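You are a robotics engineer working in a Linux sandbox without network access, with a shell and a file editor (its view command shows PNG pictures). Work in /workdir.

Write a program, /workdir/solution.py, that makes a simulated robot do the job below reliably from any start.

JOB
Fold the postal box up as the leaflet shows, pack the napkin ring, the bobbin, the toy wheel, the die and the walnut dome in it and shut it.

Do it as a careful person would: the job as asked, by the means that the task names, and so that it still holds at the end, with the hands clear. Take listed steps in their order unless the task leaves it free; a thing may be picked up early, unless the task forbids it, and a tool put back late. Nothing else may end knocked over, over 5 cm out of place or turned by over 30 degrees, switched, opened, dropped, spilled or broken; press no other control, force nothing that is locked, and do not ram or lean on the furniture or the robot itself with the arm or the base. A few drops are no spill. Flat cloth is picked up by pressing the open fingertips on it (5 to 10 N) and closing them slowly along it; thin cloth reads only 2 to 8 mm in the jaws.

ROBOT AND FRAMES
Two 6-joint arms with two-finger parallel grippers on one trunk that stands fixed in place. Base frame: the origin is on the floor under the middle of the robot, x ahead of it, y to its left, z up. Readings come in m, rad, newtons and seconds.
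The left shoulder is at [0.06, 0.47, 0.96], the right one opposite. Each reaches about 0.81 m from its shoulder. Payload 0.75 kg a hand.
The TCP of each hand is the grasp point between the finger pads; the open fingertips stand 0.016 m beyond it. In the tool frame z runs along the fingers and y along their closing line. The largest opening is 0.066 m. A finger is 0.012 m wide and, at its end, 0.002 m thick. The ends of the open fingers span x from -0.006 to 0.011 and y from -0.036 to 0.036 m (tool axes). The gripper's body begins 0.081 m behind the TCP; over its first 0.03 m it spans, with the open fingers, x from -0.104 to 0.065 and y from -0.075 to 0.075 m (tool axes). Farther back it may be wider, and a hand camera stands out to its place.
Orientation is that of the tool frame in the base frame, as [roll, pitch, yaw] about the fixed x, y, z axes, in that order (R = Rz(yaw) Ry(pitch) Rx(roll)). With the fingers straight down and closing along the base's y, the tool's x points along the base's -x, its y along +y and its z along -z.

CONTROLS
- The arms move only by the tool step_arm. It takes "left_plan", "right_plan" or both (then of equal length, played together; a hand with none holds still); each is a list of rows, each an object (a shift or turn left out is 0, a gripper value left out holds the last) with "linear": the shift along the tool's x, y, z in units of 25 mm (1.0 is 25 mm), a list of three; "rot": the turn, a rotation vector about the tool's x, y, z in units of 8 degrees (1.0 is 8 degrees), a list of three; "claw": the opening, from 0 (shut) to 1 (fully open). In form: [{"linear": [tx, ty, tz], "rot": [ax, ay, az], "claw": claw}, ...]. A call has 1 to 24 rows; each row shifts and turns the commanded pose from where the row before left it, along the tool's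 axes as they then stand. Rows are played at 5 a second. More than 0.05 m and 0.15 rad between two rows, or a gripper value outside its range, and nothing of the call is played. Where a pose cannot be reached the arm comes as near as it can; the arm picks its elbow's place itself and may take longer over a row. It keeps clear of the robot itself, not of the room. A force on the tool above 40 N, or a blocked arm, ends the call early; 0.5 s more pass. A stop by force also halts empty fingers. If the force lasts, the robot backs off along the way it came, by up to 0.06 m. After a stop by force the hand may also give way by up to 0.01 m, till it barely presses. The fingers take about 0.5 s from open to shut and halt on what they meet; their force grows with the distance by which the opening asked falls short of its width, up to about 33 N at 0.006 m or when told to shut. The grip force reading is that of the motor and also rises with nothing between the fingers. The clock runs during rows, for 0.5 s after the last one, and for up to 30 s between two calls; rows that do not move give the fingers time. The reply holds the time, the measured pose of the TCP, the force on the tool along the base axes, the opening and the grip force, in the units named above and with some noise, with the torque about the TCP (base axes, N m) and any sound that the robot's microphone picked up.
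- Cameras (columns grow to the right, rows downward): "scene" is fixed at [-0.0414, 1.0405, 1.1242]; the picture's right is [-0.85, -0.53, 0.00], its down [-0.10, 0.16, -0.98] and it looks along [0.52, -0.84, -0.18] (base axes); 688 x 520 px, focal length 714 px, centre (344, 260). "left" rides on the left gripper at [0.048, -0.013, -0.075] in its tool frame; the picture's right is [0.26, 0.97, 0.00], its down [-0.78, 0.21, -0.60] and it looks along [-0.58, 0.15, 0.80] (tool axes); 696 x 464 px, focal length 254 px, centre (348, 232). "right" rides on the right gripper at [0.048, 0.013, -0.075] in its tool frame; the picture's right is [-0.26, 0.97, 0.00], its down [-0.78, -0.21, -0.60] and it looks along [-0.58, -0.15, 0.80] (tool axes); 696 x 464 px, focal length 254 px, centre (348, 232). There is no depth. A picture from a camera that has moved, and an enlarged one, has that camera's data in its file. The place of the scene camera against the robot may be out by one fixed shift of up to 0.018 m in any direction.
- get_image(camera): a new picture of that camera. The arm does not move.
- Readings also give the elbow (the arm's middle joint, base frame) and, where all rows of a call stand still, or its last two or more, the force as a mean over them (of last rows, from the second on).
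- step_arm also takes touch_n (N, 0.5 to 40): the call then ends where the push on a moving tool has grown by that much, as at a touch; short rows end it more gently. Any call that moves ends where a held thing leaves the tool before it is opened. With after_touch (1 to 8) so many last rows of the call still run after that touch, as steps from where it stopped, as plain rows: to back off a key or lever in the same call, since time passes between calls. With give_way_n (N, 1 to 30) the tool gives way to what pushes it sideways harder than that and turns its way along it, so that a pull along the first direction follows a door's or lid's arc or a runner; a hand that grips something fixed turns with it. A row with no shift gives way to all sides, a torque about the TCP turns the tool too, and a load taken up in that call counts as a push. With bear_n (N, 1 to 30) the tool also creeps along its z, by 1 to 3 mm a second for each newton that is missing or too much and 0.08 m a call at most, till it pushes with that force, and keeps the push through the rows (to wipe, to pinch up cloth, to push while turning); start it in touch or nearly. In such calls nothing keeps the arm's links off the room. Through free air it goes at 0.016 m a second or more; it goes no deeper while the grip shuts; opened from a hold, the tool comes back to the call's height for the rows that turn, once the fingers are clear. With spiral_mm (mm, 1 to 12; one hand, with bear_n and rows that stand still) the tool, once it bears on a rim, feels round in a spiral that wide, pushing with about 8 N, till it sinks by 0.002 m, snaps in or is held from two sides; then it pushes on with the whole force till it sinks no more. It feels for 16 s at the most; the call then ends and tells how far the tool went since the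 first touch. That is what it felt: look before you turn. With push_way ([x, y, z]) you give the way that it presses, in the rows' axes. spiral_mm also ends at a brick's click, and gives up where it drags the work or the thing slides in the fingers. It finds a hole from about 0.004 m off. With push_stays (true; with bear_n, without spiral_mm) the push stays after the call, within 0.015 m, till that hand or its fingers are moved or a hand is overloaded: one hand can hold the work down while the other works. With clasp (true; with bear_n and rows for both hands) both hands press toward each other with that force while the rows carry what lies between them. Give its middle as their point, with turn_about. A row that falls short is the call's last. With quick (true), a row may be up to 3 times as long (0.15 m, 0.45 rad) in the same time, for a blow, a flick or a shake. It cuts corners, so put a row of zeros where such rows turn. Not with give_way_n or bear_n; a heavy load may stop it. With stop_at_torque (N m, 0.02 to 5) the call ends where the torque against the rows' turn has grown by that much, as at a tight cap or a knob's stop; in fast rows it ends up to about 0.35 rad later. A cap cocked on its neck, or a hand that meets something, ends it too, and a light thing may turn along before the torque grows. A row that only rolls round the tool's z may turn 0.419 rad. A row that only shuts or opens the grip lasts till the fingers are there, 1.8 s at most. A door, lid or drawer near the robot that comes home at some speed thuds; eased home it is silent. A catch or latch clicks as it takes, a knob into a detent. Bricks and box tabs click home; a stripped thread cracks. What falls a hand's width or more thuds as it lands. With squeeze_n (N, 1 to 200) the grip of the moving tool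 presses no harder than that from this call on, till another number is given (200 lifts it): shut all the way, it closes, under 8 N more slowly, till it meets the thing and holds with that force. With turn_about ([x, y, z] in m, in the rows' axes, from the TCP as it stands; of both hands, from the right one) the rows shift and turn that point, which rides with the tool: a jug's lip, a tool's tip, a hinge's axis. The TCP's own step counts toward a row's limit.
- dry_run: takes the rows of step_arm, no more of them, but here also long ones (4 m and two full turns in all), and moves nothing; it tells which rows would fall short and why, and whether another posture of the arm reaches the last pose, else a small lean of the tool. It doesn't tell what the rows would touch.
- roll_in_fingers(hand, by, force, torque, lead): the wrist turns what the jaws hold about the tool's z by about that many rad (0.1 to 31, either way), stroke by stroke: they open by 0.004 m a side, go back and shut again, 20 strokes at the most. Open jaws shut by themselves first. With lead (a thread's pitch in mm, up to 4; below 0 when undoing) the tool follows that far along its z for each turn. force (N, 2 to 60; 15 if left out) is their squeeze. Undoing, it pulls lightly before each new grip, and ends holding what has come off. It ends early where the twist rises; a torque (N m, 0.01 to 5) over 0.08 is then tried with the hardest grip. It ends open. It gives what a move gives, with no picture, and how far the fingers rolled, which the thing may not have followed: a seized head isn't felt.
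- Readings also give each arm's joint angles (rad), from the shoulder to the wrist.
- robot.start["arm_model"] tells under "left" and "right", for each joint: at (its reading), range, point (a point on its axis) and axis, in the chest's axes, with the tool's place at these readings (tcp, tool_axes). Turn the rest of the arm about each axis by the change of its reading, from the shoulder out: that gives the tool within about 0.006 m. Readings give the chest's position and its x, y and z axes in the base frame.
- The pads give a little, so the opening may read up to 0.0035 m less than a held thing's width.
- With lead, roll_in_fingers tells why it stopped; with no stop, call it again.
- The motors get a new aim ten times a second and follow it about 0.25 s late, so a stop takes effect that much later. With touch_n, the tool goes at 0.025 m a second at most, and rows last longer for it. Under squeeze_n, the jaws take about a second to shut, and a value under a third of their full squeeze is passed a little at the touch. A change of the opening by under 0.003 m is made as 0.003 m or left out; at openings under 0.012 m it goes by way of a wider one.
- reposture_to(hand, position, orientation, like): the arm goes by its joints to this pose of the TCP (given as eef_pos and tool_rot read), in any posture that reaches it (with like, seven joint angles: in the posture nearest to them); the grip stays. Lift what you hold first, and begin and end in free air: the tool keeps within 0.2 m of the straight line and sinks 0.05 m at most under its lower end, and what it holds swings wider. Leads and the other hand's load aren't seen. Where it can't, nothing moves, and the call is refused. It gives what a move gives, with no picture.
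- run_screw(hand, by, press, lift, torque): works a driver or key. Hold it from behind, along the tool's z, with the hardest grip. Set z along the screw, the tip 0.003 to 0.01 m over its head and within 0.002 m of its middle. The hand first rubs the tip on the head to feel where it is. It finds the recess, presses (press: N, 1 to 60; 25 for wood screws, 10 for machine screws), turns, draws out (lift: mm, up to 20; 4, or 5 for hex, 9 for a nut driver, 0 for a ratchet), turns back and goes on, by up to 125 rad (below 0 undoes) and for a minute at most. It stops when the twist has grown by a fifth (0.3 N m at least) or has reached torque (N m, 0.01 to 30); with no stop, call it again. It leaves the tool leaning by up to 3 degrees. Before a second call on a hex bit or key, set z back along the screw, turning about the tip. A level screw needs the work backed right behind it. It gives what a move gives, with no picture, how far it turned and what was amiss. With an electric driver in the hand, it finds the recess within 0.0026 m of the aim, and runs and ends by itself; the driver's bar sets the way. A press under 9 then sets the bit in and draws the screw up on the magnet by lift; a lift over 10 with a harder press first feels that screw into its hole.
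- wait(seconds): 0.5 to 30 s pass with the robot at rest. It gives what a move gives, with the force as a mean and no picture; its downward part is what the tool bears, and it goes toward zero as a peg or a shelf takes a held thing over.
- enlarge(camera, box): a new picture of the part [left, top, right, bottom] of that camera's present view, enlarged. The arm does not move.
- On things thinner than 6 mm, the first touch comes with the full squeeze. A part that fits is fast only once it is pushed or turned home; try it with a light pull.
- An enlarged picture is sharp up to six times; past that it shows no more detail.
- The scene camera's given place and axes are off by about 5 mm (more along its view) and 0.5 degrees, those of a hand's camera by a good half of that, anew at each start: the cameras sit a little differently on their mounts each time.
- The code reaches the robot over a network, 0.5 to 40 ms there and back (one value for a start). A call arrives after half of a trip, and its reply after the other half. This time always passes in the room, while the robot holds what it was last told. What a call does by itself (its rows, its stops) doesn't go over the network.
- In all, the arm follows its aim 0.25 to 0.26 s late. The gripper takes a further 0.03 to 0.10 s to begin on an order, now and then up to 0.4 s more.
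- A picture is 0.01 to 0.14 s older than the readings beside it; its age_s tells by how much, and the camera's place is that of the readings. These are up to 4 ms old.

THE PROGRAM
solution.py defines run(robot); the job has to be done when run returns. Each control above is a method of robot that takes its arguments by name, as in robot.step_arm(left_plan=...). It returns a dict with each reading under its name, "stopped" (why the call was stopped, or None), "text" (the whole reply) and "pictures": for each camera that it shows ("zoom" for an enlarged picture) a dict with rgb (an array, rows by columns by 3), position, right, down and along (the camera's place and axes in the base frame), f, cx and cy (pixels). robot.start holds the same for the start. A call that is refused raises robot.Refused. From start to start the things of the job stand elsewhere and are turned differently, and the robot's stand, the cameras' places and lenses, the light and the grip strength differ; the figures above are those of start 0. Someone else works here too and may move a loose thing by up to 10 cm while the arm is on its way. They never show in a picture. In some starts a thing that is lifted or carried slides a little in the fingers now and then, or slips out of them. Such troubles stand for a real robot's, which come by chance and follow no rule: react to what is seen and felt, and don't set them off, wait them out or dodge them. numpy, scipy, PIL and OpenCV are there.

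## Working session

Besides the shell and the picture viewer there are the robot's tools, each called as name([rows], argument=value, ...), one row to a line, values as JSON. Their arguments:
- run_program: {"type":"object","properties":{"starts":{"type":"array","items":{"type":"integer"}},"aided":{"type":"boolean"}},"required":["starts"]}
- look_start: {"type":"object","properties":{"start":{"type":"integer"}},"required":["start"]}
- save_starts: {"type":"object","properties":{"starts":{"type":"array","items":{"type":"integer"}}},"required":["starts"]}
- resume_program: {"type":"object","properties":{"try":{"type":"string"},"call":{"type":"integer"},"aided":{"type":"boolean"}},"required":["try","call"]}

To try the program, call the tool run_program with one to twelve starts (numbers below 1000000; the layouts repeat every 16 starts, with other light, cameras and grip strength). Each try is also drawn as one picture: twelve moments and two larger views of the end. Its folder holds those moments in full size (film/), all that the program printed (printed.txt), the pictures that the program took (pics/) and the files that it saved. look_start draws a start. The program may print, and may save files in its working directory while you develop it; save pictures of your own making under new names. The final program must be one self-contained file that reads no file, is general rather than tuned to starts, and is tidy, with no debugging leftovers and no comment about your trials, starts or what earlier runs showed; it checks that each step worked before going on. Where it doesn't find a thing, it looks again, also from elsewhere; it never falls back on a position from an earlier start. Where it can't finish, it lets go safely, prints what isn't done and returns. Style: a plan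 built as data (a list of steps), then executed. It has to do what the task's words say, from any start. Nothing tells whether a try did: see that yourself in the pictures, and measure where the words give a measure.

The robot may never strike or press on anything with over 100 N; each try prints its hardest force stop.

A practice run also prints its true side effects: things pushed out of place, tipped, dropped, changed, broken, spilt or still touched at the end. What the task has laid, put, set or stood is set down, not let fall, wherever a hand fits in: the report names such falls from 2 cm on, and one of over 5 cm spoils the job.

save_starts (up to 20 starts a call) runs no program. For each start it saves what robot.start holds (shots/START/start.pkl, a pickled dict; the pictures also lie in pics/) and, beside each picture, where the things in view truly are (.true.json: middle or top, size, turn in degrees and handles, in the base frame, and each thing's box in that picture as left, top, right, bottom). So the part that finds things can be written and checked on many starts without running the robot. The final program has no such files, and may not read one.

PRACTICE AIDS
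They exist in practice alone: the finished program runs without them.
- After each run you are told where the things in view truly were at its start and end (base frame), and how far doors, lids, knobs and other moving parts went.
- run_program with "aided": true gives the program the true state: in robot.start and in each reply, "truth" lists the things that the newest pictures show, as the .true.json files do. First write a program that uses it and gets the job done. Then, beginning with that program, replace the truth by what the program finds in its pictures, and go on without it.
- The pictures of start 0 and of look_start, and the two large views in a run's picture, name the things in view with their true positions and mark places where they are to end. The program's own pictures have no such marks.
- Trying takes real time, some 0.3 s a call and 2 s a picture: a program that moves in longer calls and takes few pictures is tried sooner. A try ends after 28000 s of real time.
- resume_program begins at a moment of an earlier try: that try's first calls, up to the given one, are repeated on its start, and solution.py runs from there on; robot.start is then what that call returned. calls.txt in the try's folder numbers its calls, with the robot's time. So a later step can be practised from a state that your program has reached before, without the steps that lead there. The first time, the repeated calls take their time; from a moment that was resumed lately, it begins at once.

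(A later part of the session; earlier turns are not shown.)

```bash
cd /workdir && cat src/j_two.py
```

```text
# ---------------------------------------------------------------- steps for two hands
# The card springs back harder than the box is heavy, so one hand pins the box while the other works.

def pins(spots, solids, for_fingers, sides=range(0, 360, 30)):
    """Ways to pin the box with shut fingertips at one of these points (mm), leaning to one of these sides."""
    ways = []
    for spot, lean, side, yaw in product(spots, (0, 12, 22, 32, 41), sides, range(0, 360, 90)):
        if lean or side < sides[0] + 70:
            at = np.array(spot) * MM + UP * 4.8 * MM * sin(lean)
            pose = tool_at(at, leaning(lean * DEG, level(side * DEG)), level((side + yaw) * DEG), 0, 4 * MM)
            way = Way([raised(pose, 0.06), pose], (lean / 60) ** 2, [at * [1, 1, 0]])
            if way.room(solids, for_fingers) > 0:
                ways.append(way)
    return ways


def take_places(world, way, pose, force):
    """Bring the working hand to its first pose and pin the box with the other."""
    holder = way.holders[0]
    above = world.to_base(holder.pose(0))
    if world.crowded(way.hand, pose) and world.crowded(holder.hand, above):
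        world.rest(holder.hand)
    elif world.crowded(way.hand, pose):
        world.travel(holder.hand, above)
    world.travel(way.hand, pose)
    pin(world, holder, force)


def pin(world, way, force):
    arm = world.arms[way.hand]
    world.travel(arm.hand, world.to_base(way.pose(0)))
    world.look(arm.hand)
    pose = world.to_base(way.pose(1))
    arm.move([raised(pose, 10 * MM)], step=12 * MM, free=True)
    arm.settle(*raised(pose, 7 * MM)[:2], tries=1)
    arm.move([pose], step=4 * MM, rest=0)
    arm.bear(pose, force)
    arm.eased = 0
    note(world, arm, "pin")
    if arm.force[2] < 0.5 * force or arm.pose()[0][2] < pose[0][2] - 8 * MM:
        raise Failed("the box is not pinned")


def unpin(world, way):
    """Lift the pinning hand and draw it away from the other."""
    arm = world.arms[way.hand]
    p, R = arm.pose(arm.goal)
    away = unit(unit((p - arm.other.pose()[0]) * [1, 1, 0]) + 0.5 * unit((shoulder(arm.hand) - p) * [1, 1, 0]))
    for far in (1, 0.5, 0):
        poses = [(p + UP * up + away * out * far, R) for up, out in ((0.015, 0), (0.06, 0.02), (0.075, 0.07))]
        ps = np.array([at for at, _ in poses])
        if joint_margin(arm.joints_for(ps, R)) > 0 and distance(placed(BODY, ps[1:], R), world.fixed).min() > 0.018:
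            break
    arm.move(poses, step=20 * MM)


class Ear:
    """Take an ear by its faces and swing it in about its upright crease, then pinch it against the side wall."""

    tries = 3
    PEAK = 171

    def __init__(self, name):
        self.name, self.side = name, name.split()[0] + " side"
        self.what, self.panels = f"turn the {name} in", [self.side, name]
        self.u, self.v = 1 if "front" in name else -1, 1 if "right" in name else -1

    def done(self, world):
        return bend(world.angles, self.name) > 80

    def result(self, angles):
        return bent(angles, self.name, 88)

    def gripping(self, flip, lean, side, angle, lift=0.0, opening=0.0):
        E, t = panel_frames({self.side: side * DEG, self.name: angle * DEG})[self.name]
        R = axes(E @ (0, -self.v, 0), flip * E[:, 2]) @ turn(Y_ * lean * DEG)
        return E @ (self.u * 117, self.v * 105.5, 0) * MM + t - R @ TIP + UP * lift * MM, R, opening * MM

    def pinching(self, flip, lean, angle, lift=0.0):
        """One finger behind the ear, which is at this angle, and the other outside the side wall."""
        frames = panel_frames({self.side: 85 * DEG, self.name: angle * DEG})
        (E, t), (wall, origin) = frames[self.name], frames[self.side]
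        R = axes(wall @ (0, -self.v, 0), flip * wall[:, 2]) @ turn(Y_ * lean * DEG)
        finger = (finger_points(flip, (0, 20 / cos(lean))) - TIP) @ R.T @ E
        at = E @ (np.array([self.u * 111, self.v * 102.5, -1.5]) * MM - (finger[:, 0].mean(), 0, finger[:, 2].max())) + t
        opening = (at - origin) @ wall[:, 2] + np.interp(angle, (40, 80, 110, 150, 165), (30, 14, 7, 5, 1.5)) * MM
        return at - R @ (TIP + Y_ * flip * opening / 2) + UP * lift * MM, R, opening

    def leaving(self, flip, lean, opening, lift=0.0):
        """The outer finger keeps the side wall upright while the inner lets the ear go."""
        p, R, gap = self.pinching(flip, lean, self.PEAK, lift)
        return p + R[:, 1] * flip * (opening * MM - gap + 3 * MM) / 2, R, opening * MM

    def ways(self, angles):
        spots = [(u, v * self.v, 1.5) for u, v in ((-40 * self.u, 0), (165, -50), (-170, -50), (-260, -30))]
        solids, ways = panel_solids(angles, 8 * MM), []
        holders = pins(spots, solids, panel_solids(angles, 4 * MM))
        before = np.array([holder.support[0, 0] > 0.083 * self.u for holder in holders])
        for *grip, role in product((1, -1), (0, 11, -11, 22, -22), ("front", "back")):
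            way = Way([self.gripping(*grip, 87, -13, 45, 38), *(self.gripping(*grip, 87, a) for a in (-13, 20, 55, 90, 122)),
                       *(self.pinching(*grip, *at) for at in ((40, 30), (90,), (self.PEAK,))), self.leaving(*grip, 62, 45)],
                      (grip[1] / 45) ** 2, [(0.066 * self.u, 0.053 * self.v, 0)], grip=grip)
            if way.room(solids) > 0:
                ways.append(way.held_by(role, holders, allowed=before == (role == "back")))
        return ways

    def do(self, world, way):
        arm = world.arms[way.hand]
        take_places(world, way, world.to_base(self.gripping(*way.grip, 87, -13, 45, 38)), 22)
        world.look(arm.hand, self.panels)
        if bend(world.angles, self.name) < 50:
            self.swing(world, arm, way.grip)
        self.pinch(world, arm, way.grip)
        unpin(world, way.holders[0])
        world.angles = self.result(world.angles)
        world.disturbed()
        world.inspect(arm.hand, self.panels)

    def swing(self, world, arm, grip):
        def at(*figures):
            return world.to_base(self.gripping(*grip, *figures))

        rest, start = bend(world.angles, self.side), bend(world.angles, self.name)
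        side = np.clip(rest, 84, 87)
        arm.move([at(rest, start, 23, 38)], free=True)
        arm.move([at(rest, start, 0, 38)], free=True)
        arm.grip(0, squeeze_n=200)
        note(world, arm, "grip")
        if not 0.8 * MM < arm.width < 4.5 * MM:
            raise Failed("the ear is not in the fingers")
        arc = np.r_[np.linspace(start, 122, 18)[1:], np.linspace(122, 66, 8)[1:]]
        arm.move([at(side, a, 1) for a in arc], spin=8.3 * DEG, step=12 * MM, rest=0)
        arm.grip(24 * MM)
        arm.move([at(side, 66, 30, 24)], step=12 * MM, rest=0)
        world.angles = bent(world.angles, self.name, 60)

    def pinch(self, world, arm, grip):
        def at(*figures):
            return world.to_base(self.pinching(*grip, *figures))

        arm.move([at(38, 27)], spin=8 * DEG, step=10 * MM, free=True, squeeze_n=200)
        arm.move([at(38)], free=True)
        for arc in ((50, 65, 80, 95), (110, 125, 140), (152, 162, self.PEAK)):
            arm.move([at(a) for a in arc], step=8 * MM)
            note(world, arm, f"ear {arc[-1]}", 2)
            if np.linalg.norm(arm.pose(arm.goal)[0] - arm.pose()[0]) > 16 * MM:
                raise Failed("the ear does not go round")
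        arm.move([world.to_base(self.leaving(*grip, 62))], step=4 * MM)
        arm.move([world.to_base(self.leaving(*grip, 62, 45))], step=10 * MM)


FRONT = ["front wall", "wall top", "inner wall"]


def front_profile(front, top, inner):
    """Where the front wall, the wall's top and the inner wall end, outwards and upwards from the front crease."""
    slopes = np.cumsum([front, top, inner])
    return np.cumsum(np.c_[cos(slopes), sin(slopes)] * [[43], [7], [40]], 0)


def wedging(jaws, tilt, opening, edge):
    """Poses that bring the outer fingertip round a raised edge and behind it."""
    along, off = np.array([-sin(tilt), cos(tilt)]), np.array([cos(tilt), sin(tilt)])
    return [jaws.outer(tilt, opening, *np.maximum(edge + a * along + b * off, (-99, 1)))
            for a, b in ((52, 13), (14, 13), (-6, 13), (-19, 1.5))]


def wedge(world, arm, poses):
    """Go through the poses that wedging gives, from the first one on."""
    _, near, beside, behind = map(world.to_base, poses)
    arm.move([near], step=8 * MM, free=True)
    arm.settle(*near[:2], tries=1)
    arm.move([beside, behind], step=4 * MM)
    note(world, arm, "wedged", 2)


class Bend:
    """Take the inner wall by its faces and lead it round, so that it or the front wall stays bent."""

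    tries, panels = 3, FRONT

    def __init__(self, name, least, aim):
        self.name, self.least, self.aim, self.what = name, least, aim, f"bend the {name} to {least} degrees"

    def done(self, world):
        return bend(world.angles, self.name) >= self.least

    def result(self, angles):
        return bent(angles, self.name, self.aim)

    @staticmethod
    def held(jaws, front, slope, opening=0.0, up=-20.0):
        """The hold with the front wall and the inner wall at these slopes, and the tips so far from its edge."""
        edge = front_profile(front, 10, slope - front - 10)[-1]
        at = edge + up * np.array([cos(slope), sin(slope)]) + opening / 2 * np.array([sin(slope), -cos(slope)])
        return jaws.outer(slope - 90, opening, *at)

    def course(self, angles, most):
        """The two walls' slopes as the hand takes hold, at the most, and as it lets go."""
        front, fold = bend(angles, "front wall"), bend(angles, "inner wall")
        if self.name == "inner wall":
            return (0, max(front + fold, 45)), (0, most), (0, springs_back(self.name, most))
        return (front, front + fold), (50, most), (self.aim, min(most, self.aim + fold))

    @staticmethod
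    def approach(jaws, angles):
        slopes = [angles[name] / DEG for name in FRONT]
        return wedging(jaws, max(sum(slopes), 45) - 90, 36, front_profile(*slopes)[-1])

    def ways(self, angles):
        solids, ways = panel_solids(angles, 8 * MM, FRONT), []
        holders = pins([(-25, 0, 1.5), (-60, 0, 1.5)], solids, panel_solids(angles, 4 * MM))
        for most, along, flip, lean in product((120, 108), (0, 15, -15), (1, -1), range(-27, 28, 9)):
            jaws = Jaws("front wall", angles, along, flip, lean)
            down, (first, far, last) = self.approach(jaws, angles), self.course(angles, most)
            way = Way([down[0], down[-1], *(self.held(jaws, *at) for at in np.linspace(first, far, 3)),
                       self.held(jaws, *last, 26, 30)], (lean / 50) ** 2 + abs(along) / 200 + (120 - most) / 80,
                      [jaws.at + jaws.out * 0.045 * (self.name == "inner wall")], jaws=jaws, most=most)
            if way.room(solids) > 0:
                ways.append(way.held_by("front", holders))
        return ways

    def do(self, world, way):
        arm, jaws = world.arms[way.hand], way.jaws
        take_places(world, way, world.to_base(self.approach(jaws, world.angles)[0]), 25)
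        world.look(arm.hand, self.panels)
        wedge(world, arm, self.approach(jaws, world.angles))
        first, far, last = self.course(world.angles, way.most)
        arm.move([world.to_base(self.held(jaws, *first, 6))], step=4 * MM)
        arm.grip(0, squeeze_n=200)
        note(world, arm, "grip", 2)
        if not 0.8 * MM < arm.width < 5.5 * MM:
            raise Failed("the inner wall is not in the fingers")
        shove = level(world.place[2]) * 4 - UP * 16 if self.name == "inner wall" else (UP - level(world.place[2])) * 2
        for start, end, force in ((first, far, shove), (far, last, 0 * shove)):
            slopes = np.linspace(start, end, int(np.abs(np.subtract(end, start)).max() / 5) + 2)
            arm.play([(arm.joints_for(*world.to_base(self.held(jaws, *at))[:2]), 0.0, 0, 0, force) for at in slopes])
            note(world, arm, f"led {end}", 2)
        arm.grip(26 * MM)
        arm.move([world.to_base(self.held(jaws, *last, 26, 30))], step=12 * MM)
        unpin(world, way.holders[0])
        world.angles = bent(world.angles, self.name, last[self.name == "inner wall"])
        world.disturbed()
        world.inspect(arm.hand, self.panels)


class Lock:
    """Sweep the front wall up with the outer fingertip and roll the inner wall over the ears with the inner."""

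    tries, panels = 4, FRONT
    what = "lock the front wall"
    clicked = False

    def done(self, world):
        return self.clicked or bend(world.angles, "front wall") > 82 and bend(world.angles, "inner wall") > 166

    def result(self, angles):
        return {**angles, **dict.fromkeys([*FRONT, "right front ear", "left front ear"], 90 * DEG)}

    @staticmethod
    def approach(jaws, angles, tilt):
        corners = front_profile(*(angles[name] / DEG for name in FRONT))[:2]
        return wedging(jaws, tilt, 66, corners.mean(0) + (1.5, 0))

    @staticmethod
    def swept(jaws, tilt, angle):
        return jaws.outer(tilt, 66, 28 * cos(angle) + 1.5 * sin(angle), 28 * sin(angle))

    @staticmethod
    def hooked(jaws, tilt, angle):
        """The pose that holds the front wall upright and the inner wall at an angle to it."""
        top = np.interp(angle, (60, 140, 180), (22, 52, 90))
        out, up = -7 * sin(top) - 30 * sin(angle) + 1.5 * cos(angle), 43 + 7 * cos(top) + 30 * cos(angle) + 1.5 * sin(angle)
        tilt = np.clip(np.arctan2(28 - up, 2.5 - out) / DEG, tilt, 5)
        return jaws.inner(tilt, (2.5 - out) / cos(tilt), out, up)

    def ways(self, angles):
        solids, ways = panel_solids(angles, 8 * MM, FRONT), []
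        holders = pins([(0, 0, 1.5), (-20, 0, 1.5)], solids, panel_solids(angles, 4 * MM))
        pressers = pins([(84.5, v, 47.5) for v in (-62, 62)], solids, (), (90, 115, 245, 270))
        pressers = [way for way in pressers if abs(way.R[0, 1, 1]) > 0.6]       # the tips' width lies across the ridge
        for tilt, along, flip, lean in product((-45, -37), (0, 22, -22), (1, -1), range(-36, 37, 9)):
            jaws = Jaws("front wall", angles, along, flip, lean)
            down, roll = self.approach(jaws, angles, tilt), [self.hooked(jaws, tilt, a) for a in (72, 105, 135, 178)]
            way = Way([down[0], *down[2:], self.swept(jaws, tilt, 87), *roll, raised(roll[-1], 0.06)],
                      (lean / 55) ** 2 + (tilt + 45) / 40 + abs(along) / 300, [jaws.at], jaws=jaws, tilt=tilt)
            if way.room(solids) > 0:
                ways.append(way.held_by("front", holders, slice(6)).held_by("front", pressers, slice(7, 8)))
        return ways

    def do(self, world, way):
        arm, jaws, (holder, presser) = world.arms[way.hand], way.jaws, way.holders
        take_places(world, way, world.to_base(self.approach(jaws, world.angles, way.tilt)[0]), 25)
        world.look(arm.hand, self.panels)
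        inwards = -box_frame(world.place)[1] @ jaws.out
        self.raise_wall(world, arm, way, inwards)
        start, arm.clicked = bend(world.angles, "inner wall"), False
< truncated lines 300-348 >
...(world.to_base(presser.pose(1)), 32, shares=(1,))
                    note(world, arm.other, "more")
        if arm.clicked:
            arm.grip(26 * MM)
        unpin(world, presser)
        arm.grip(26 * MM if arm.clicked else OPEN)


def lid_height(angles):
    """How high the lid's end is, mm."""
    return crease("lid flap", angles)[0][2] / MM


class Lift:
    """Take the lid by its flap and lift it, pulled taut, till its end stays off the table."""

    tries = 3
    what = "lift the lid"
    panels = ["back wall", "lid", "lid flap"]

    def done(self, world):
        return lid_height(world.angles) > 32

    def result(self, angles):
        return {**angles, "back wall": 18 * DEG}

    @staticmethod
    def pose(angles, back, along, flip, lean, out=15.0, opening=0.0):
        """The hold on the flap: as the lid lies, or with the lid straight and the back wall at an angle."""
        E, t = panel_frames(angles if back is None else {**angles, "back wall": back * DEG, "lid": 0.0})["lid flap"]
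        R = axes(E[:, 0], flip * E[:, 2]) @ turn(Y_ * lean * DEG)
        return E @ (-292.4 - out, along, 0) * MM + t - R @ TIP, R, opening * MM

    def ways(self, angles):
        solids = panel_solids(angles, 8 * MM)
        holders, ways = pins([(-25, 0, 1.5), (0, 0, 1.5)], solids, panel_solids(angles, 4 * MM)), []
        for top, along, flip, lean in product((60, 50), (0, 25, -25), (1, -1), (0, 12, -12, 24, -24)):
            grip = along, flip, lean
            way = Way([self.pose(angles, None, *grip, 65, 30), *(self.pose(angles, b, *grip) for b in (None, 25, top)),
                       self.pose(angles, top / 2 - 3, *grip, 65, 30)],
                      (lean / 45) ** 2 + abs(along) / 200 + (60 - top) / 50, [(-0.08, 0, 0)], grip=grip, top=top)
            if way.room(solids) > 0:
                ways.append(way.held_by("back", holders))
        return ways

    def do(self, world, way):
        arm = world.arms[way.hand]

        def at(back, *more):
            return world.to_base(self.pose(world.angles, back, *way.grip, *more))

        take_places(world, way, at(None, 65, 30), 25)
        world.look(arm.hand, ["lid flap"])
        arm.move([at(None, 42, 30)], free=True)
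        arm.move([at(None, 15, 30)], free=True)
        arm.grip(0, squeeze_n=200)
        note(world, arm, "grip", 2)
        if not 0.8 * MM < arm.width < 4.5 * MM:
            raise Failed("the flap is not in the fingers")
        rest, B = springs_back("back wall", way.top - 12), box_frame(world.place)[1]
        up = np.linspace(np.arcsin(lid_height(world.angles) / 206) / DEG, way.top, 16)[1:]
        for part, pull in ((up[:9], 9), (up[9:], 9), (np.linspace(way.top, rest, 7)[1:], 0)):
            arm.play([(arm.joints_for(*at(back)[:2]), 0.0, 0, 0, B @ (-cos(back), 0, sin(back)) * pull) for back in part])
            note(world, arm, f"lid {part[-1]:.0f}", 2)
        arm.grip(30 * MM)
        arm.move([at(rest, 65, 30)], step=12 * MM)
        unpin(world, way.holders[0])
        world.angles = {**world.angles, "back wall": rest * DEG}
        world.disturbed()
        world.inspect(arm.hand, self.panels)


class Raise:
    """Push the lid from behind with shut fingertips till the back wall stands."""

    tries = 3
    what = "raise the back wall"
    panels = ["back wall", "lid"]

    def done(self, world):
        return lid_height(world.angles) > 75 and bend(world.angles, "back wall") > 22

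    def result(self, angles):
        return {**angles, "back wall": 34 * DEG, "lid": 0.0}

    @staticmethod
    def pose(back, lid, flip, side, lean, off=0.0):
        """The pose that holds the lid at these angles, or stays so many mm behind it."""
        E, t = panel_frames({"back wall": back * DEG, "lid": lid * DEG})["lid"]
        slope, inset = min(lean - (11.5 if flip < 0 else 20), 90 - back - lid), np.interp(back + lid, (100, 140), (28, 95))
        at = E @ (-292.4, 0, -1.5) * MM + t + (inset * np.array([sin(slope), 0, -cos(slope)]) - off * X_) * MM
        R = turn(X_ * side * DEG) @ axes(leaning(lean * DEG, -X_), flip * Y_)
        return at - R @ (TIP - X_ * flip * 4.8 * MM), R, 6 * MM

    @staticmethod
    def course(angles):
        """The back wall's and the lid's angles along the way."""
        back, lid = bend(angles, "back wall"), bend(angles, "lid")
        return np.linspace((back, lid), (88, max(lid, 11) + 10 * (lid > 20)), int((88 - back) / 5) + 2)

    def swings(self, angles, course, leans):
        """The hand's figures, poses and cost for each way to push the lid along a course."""
        for hand in product((1, -1), (0, 15, -15, 28, -28), leans):
            first = self.pose(*course[0], *hand, 32)
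            poses = [raised(first, 0.05), first, *(self.pose(*step, *hand) for step in course[::-4][::-1])]
            yield hand, poses, (hand[1] / 55) ** 2 + (hand[2] < leans[0]) * 0.15 + (hand[0] > 0) * 0.1

    @staticmethod
    def passed(angles, course):
        return [solid for back, lid in course[::-4]
                for solid in panel_solids({**angles, "back wall": back * DEG, "lid": lid * DEG}, 10 * MM)]

    def ways(self, angles):
        course, solids = self.course(angles), panel_solids(angles, 6 * MM)
        holders = pins([(0, 0, 1.5), (25, 0, 1.5)], self.passed(angles, course), panel_solids(angles, 4 * MM))
        ways = [Way(poses, cost, [(-0.08, 0, 0), (0.08, 0, 0)], figures=hand)
                for hand, poses, cost in self.swings(angles, course, (34, 24))]
        return [way.held_by("back", holders) for way in ways if way.room(solids) > 0]

    def push(self, world, way):
        """Pin the box and push the lid along its course. Gives the hand's poses as a function, and the last angles."""
        arm = world.arms[way.hand]

        def at(step, off=0.0):
            return world.to_base(self.pose(*step, *way.figures, off))

        course = self.course(world.angles)
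        take_places(world, way, raised(at(course[0], 32), 0.05), 22)
        arm.move([at(course[0], 32)], step=10 * MM, free=True)
        for part in np.array_split(course, 2):
            arm.move([at(step) for step in part], step=16 * MM, rest=0)
            note(world, arm, f"swing {part[-1].round()}", 2)
        return at, course[-1]

    def do(self, world, way):
        arm, (at, last) = world.arms[way.hand], self.push(world, way)
        back = np.linspace(last, (42, 0), 9)[1:]
        arm.move([at(step) for step in back] + [at(back[-1], 15), raised(at(back[-1], 15), 0.05)], step=20 * MM)
        unpin(world, way.holders[0])
        world.angles = self.result(world.angles)
        world.disturbed()
        world.inspect(arm.hand, self.panels)


class Shut(Raise):
    """Lay the lid over, brace the box from behind, and tuck the flap in. Its spring is what holds the lid."""

    what = "shut the lid"
    LEVEL = np.linspace((88, 48), (88, 70), 6)[1:]              # the lid's way on once the box is no longer pinned

    def done(self, world):
        return lid_height(world.angles) < 76

    def result(self, angles):
        return {**angles, **dict.fromkeys(["back wall", "lid", "lid flap"], 90 * DEG)}

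    @staticmethod
    def laid(angles):
        """Whether the lid has been laid over before. Pushed again, it would bring its wings down behind the ears."""
        return bend(angles, "lid") > 27

    def course(self, angles):
        rising = Raise.course(angles)
        if self.laid(angles):
            return rising * [1, 0] + [0, bend(angles, "lid")]
        return np.vstack([rising, np.linspace(rising[-1], (88, 48), 8)[1:]])

    @staticmethod
    def bracing(flip, side, behind=0.0, up=0.0):
        """One fingertip on the table and the other at the back wall."""
        R = turn(X_ * side * DEG) @ axes(leaning(32 * DEG, -X_), flip * np.array([cos(32), 0, sin(32)]))
        at = np.array([-138.5 - behind, 0, up - 1.5 + 4.8 * abs(sin(side))]) * MM
        at[1] -= 0.056 * flip * R[1, 1]
        return at - R @ (TIP - Y_ * flip * 0.028), R, 0.056

    @staticmethod
    def tucking(flip, lean, slope, beyond, off=0.0, dip=22.6, opening=52):
        """One fingertip on the lid, which has this slope, and the other before the flap, so far beyond its crease."""
        E, t = panel_frames({"back wall": 88 * DEG, "lid": (92 - slope) * DEG})["lid"]
        R = axes(E @ (sin(dip), 0, cos(dip)), flip * E @ (-cos(dip), 0, sin(dip))) @ turn(Y_ * lean * DEG)
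        at = E @ (-244.4 - beyond, 0, -1.5 - off - 4.8 * abs(sin(lean))) * MM + t
        return at - R @ (TIP - Y_ * flip * opening * MM / 2), R, opening * MM

    @staticmethod
    def landing(slope, off=0.0):
        """The figures for tucking with which the hand stands upright over the lid."""
        return slope, 30, off, slope + 0.6, np.interp(slope, (22, 45), (52, 66))

    def ways(self, angles):
        course, solids, ways = self.course(angles), panel_solids(self.result(angles), 6 * MM), []
        holders = pins([(83.2, v, 44.5) for v in (0, 35, -35)], self.passed(angles, course),
                       panel_solids(angles, 4 * MM, FRONT + NAMES[1:7]))
        first = self.landing(92 - course[-1, 1] if self.laid(angles) else 22, 4)
        tuckers = [Way([raised(self.tucking(*hand, *first), 0.04),
                        *(self.tucking(*hand, *at) for at in ((17, -5), (9, -5), (0, -5, 0, -6, 66), (17, 29)))],
                       (hand[1] / 55) ** 2, [(0.08, 0, 0)], figures=hand)
                   for hand in product((1, -1), range(-30, 31, 10))]
        for (hand, poses, cost), flip in product(self.swings(angles, course, (32,)), (1, -1)):
            n, brace = len(poses), (flip, hand[1] * 0.7)
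            poses = [*poses, self.pose(*self.LEVEL[-1], *hand), self.bracing(*brace, 15, 50), self.bracing(*brace)]
            if self.laid(angles):
                n, poses = 3, [self.bracing(*brace, 35, 50), self.bracing(*brace, 35), poses[-1]]
            way = Way(poses, cost, [(-0.14, 0, 0), (0.08, 0, 0)], figures=hand, brace=brace)
            if way.room(solids) > 0:
                ways.append(way.held_by("back", holders, slice(n)).held_by("back", tuckers, slice(min(n, len(poses) - 1), None)))
        return ways

    def do(self, world, way):
        arm, (holder, tucker), laid = world.arms[way.hand], way.holders, self.laid(world.angles)

        def tucking(*figures):
            return world.to_base(self.tucking(*tucker.figures, *figures))

        if laid:
            take_places(world, way, world.to_base(way.pose(0)), 22)
            self.brace(world, arm, way, 35)
            unpin(world, holder)
        else:
            at, _ = self.push(world, way)
            unpin(world, holder)
            arm.move([at(step) for step in self.LEVEL], step=6 * MM)
            note(world, arm, "level", 2)
        world.angles = {**world.angles, "back wall": 88 * DEG, "lid": world.angles["lid"] if laid else 70 * DEG}
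        world.disturbed(3 * MM, DEG)
        slope = 92 - bend(world.angles, "lid")
        world.travel(tucker.hand, raised(tucking(*self.landing(slope, 4)), 0.04))
        world.look(tucker.hand, ["lid", "lid flap"])
        arm.other.move([raised(tucking(*self.landing(slope, 4)), 0.01)], step=10 * MM, free=True)
        arm.other.move([*(tucking(*self.landing(s)) for s in np.linspace(slope, 22, 5)), tucking(17, 29)], step=6 * MM)
        note(world, arm.other, "on lid", 2)
        world.angles["lid"] = 75 * DEG
        if not laid:
            (p, R), forwards = arm.pose(arm.goal), level(world.place[2])
            arm.move([(p + UP * 0.015 - forwards * 0.008, R), (p + UP * 0.03 - forwards * 0.07, R)], step=12 * MM)
            arm.swing(arm.joints_for(*world.to_base(self.bracing(*way.brace, 15, 50))[:2]), 0.056)
            self.brace(world, arm, way, 12)
        self.tuck(world, arm.other, tucking, tucker.figures[0])
        p, R = arm.pose()
        arm.move([(p + UP * 0.006, R), (p + UP * 0.07 - level(world.place[2]) * 0.03, R)], step=12 * MM)
        p, R = arm.other.pose()
        arm.other.move([(p + UP * 0.02, R)], step=3 * MM)
        note(world, arm.other, "off", 2)
        arm.other.move([(p + UP * 0.05 + level(world.place[2]) * 0.02, R)], step=8 * MM)
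        world.angles = self.result(world.angles)
        world.disturbed()
        world.inspect(tucker.hand, self.panels)

    def brace(self, world, arm, way, behind):
        def at(*figures):
            return world.to_base(self.bracing(*way.brace, *figures))

        arm.move([at(behind, 7)], step=10 * MM, free=True)
        arm.settle(*at(behind - 10, 6)[:2], tries=1)
        arm.move([at(2, 6), at()], step=3 * MM, rest=0)
        arm.bear(at(), 24, -way.brace[0])
        note(world, arm, "braced", 2)
        world.shift(world.place + level(world.place[2]) * (world.point_in_box(arm.tip(way.brace[0]))[0] + 0.0895))

    @staticmethod
    def tuck(world, arm, at, finger):
        back = -level(world.place[2])
        for beyond, force in (((24, 18, 13), 1), ((9, 5), 4), ((1, -2), 6), ((-5,), 7)):
            arm.trace([at(17, b) for b in beyond], finger, back * force - UP * 1.5, most=9)
            note(world, arm, f"tuck {beyond[-1]}")
        arm.insist(at(17, -5), finger, back * 7 - UP * 1.5)
        note(world, arm, "tucked", 2)
        for slopes in ((15, 13, 11), (9,)):
            arm.trace([at(slope, -5) for slope in slopes], finger, back * 7 - UP * 1.5, most=9)
        arm.insist(at(9, -5), finger, back * 7 - UP * 1.5)
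        note(world, arm, "entered", 2)
        arm.trim = np.zeros(6)
        arm.trace([at(9, -5, 0, dip, opening) for dip, opening in ((21, 56), (18, 61), (14, 66), (9, 66), (4, 66))],
                  -finger, -UP * 2, most=4)
        note(world, arm, "clear", 2)
        for slopes in ((7, 5, 3), (2, 1)):
            arm.trace([at(slope, -5, 0, slope - 6, 66) for slope in slopes], -finger, -UP * 5, most=6)
        arm.insist(at(1, -5, 0, -5, 66), -finger, -UP * 5)
        note(world, arm, "home", 2)


class Home:
    """Press the lid down till it is flush with the walls."""

    tries = 3
    what = "press the lid home"
    panels = ["back wall", "lid"]

    def done(self, world):
        return lid_height(world.angles) < 49

    def result(self, angles):
        return {**angles, "back wall": 90 * DEG, "lid": 90 * DEG}

    def ways(self, angles):
        return pins([(40, v, 42.5) for v in (0, 25, -25)], panel_solids(angles, 8 * MM), ())

    def do(self, world, way):
        arm = world.arms[way.hand]
        world.travel(arm.hand, world.to_base(way.pose(0)))
        pose = world.to_base(way.pose(1))
        arm.settle(*raised(pose, 38 * MM)[:2], tries=1)
        for heights in (range(32, 7, -4), (6, 3, 0)):
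            arm.trace([raised(pose, up * MM) for up in heights], 0, -UP * 4, most=6)
        arm.insist(pose, 0, -UP * 4)
        note(world, arm, "home", 2)
        arm.move([raised(pose, 0.02), raised(pose, 0.06)])
        world.angles = self.result(world.angles)
        world.disturbed(2 * MM, DEG)
        world.inspect(arm.hand, self.panels)
```

```bash
cd /workdir && sed -n 295,352p src/j_two.py
```

```text
        take_places(world, way, world.to_base(self.approach(jaws, world.angles, way.tilt)[0]), 25)
        world.look(arm.hand, self.panels)
        inwards = -box_frame(world.place)[1] @ jaws.out
        self.raise_wall(world, arm, way, inwards)
        start, arm.clicked = bend(world.angles, "inner wall"), False
        for a in (min(start, 80) - 8, 78, 91, 104, 116, 128, 140, 152, 168):
            if a == 116:
                unpin(world, holder)
            force = inwards * np.interp(a, (70, 100), (7, 0)) - UP * np.interp(a, (start, start + 20), (0, 5))
            arm.trace([world.to_base(self.hooked(jaws, way.tilt, a))], -jaws.flip * (a < 135), force, squeeze_n=200)
            note(world, arm, f"roll {a:.0f}")
            if np.linalg.norm(arm.pose(arm.goal)[0] - arm.pose()[0]) > 16 * MM:
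                raise Failed("the inner wall does not go over")
        world.angles = {**self.result(world.angles), "wall top": 48 * DEG, "inner wall": 120 * DEG}
        world.place[:2] += (inwards * (2.5 - jaws.tip(world, arm, 1)[0]) * MM)[:2]
        world.disturbed(2 * MM, DEG)
        self.click(world, arm, presser)
        self.clicked, (p, R) = arm.clicked, arm.pose()
        arm.move([(p + UP * 0.085, R)], step=12 * MM)
        if not self.clicked:
            world.angles = bent({**world.angles, "front wall": 48 * DEG}, "inner wall", 92)
        world.disturbed(8 * MM, 3 * DEG)
        world.rest(holder.hand)
        if self.clicked:
            world.angles = self.result(world.angles)
        world.inspect(arm.hand, FRONT * (not self.clicked))

    def raise_wall(self, world, arm, way, inwards):
        jaws, start = way.jaws, bend(world.angles, "front wall")
        wedge(world, arm, self.approach(jaws, world.angles, way.tilt))
        for arc in ((8, 16, 24, 32, 40), (48, 55, 62, 68), (74, 79, 83), (86, 87)):
            force, arc = 7 * (inwards * sin(arc[-1]) + UP * cos(arc[-1])), [a for a in arc if a > start - 15]
            if arc:
                arm.trace([world.to_base(self.swept(jaws, way.tilt, a)) for a in arc], jaws.flip, force, most=5)
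                note(world, arm, f"sweep {arc[-1]:.0f}")
        out, up = jaws.tip(world, arm, 1)
        note(world, arm, "upright", 2)
        if out > 14 or up > 40:
            raise Failed("the front wall does not come up")

    @staticmethod
    def click(world, arm, presser):
        """Press on the wall's top with the other hand and work the fingers till the tabs click into their slots."""
        if arm.clicked:
            return arm.grip(26 * MM)
        with suppress(Failed):
            pin(world, presser, 29)
            for opening in (9.5, 14, 6, 14, 9.5, 14):
                note(world, arm, "pressed", 2)
                if arm.clicked:
                    break
                arm.grip(opening * MM)
                if opening > 10:
                    arm.other.bear(world.to_base(presser.pose(1)), 32, shares=(1,))
                    note(world, arm.other, "more")
        if arm.clicked:
            arm.grip(26 * MM)
        unpin(world, presser)
```

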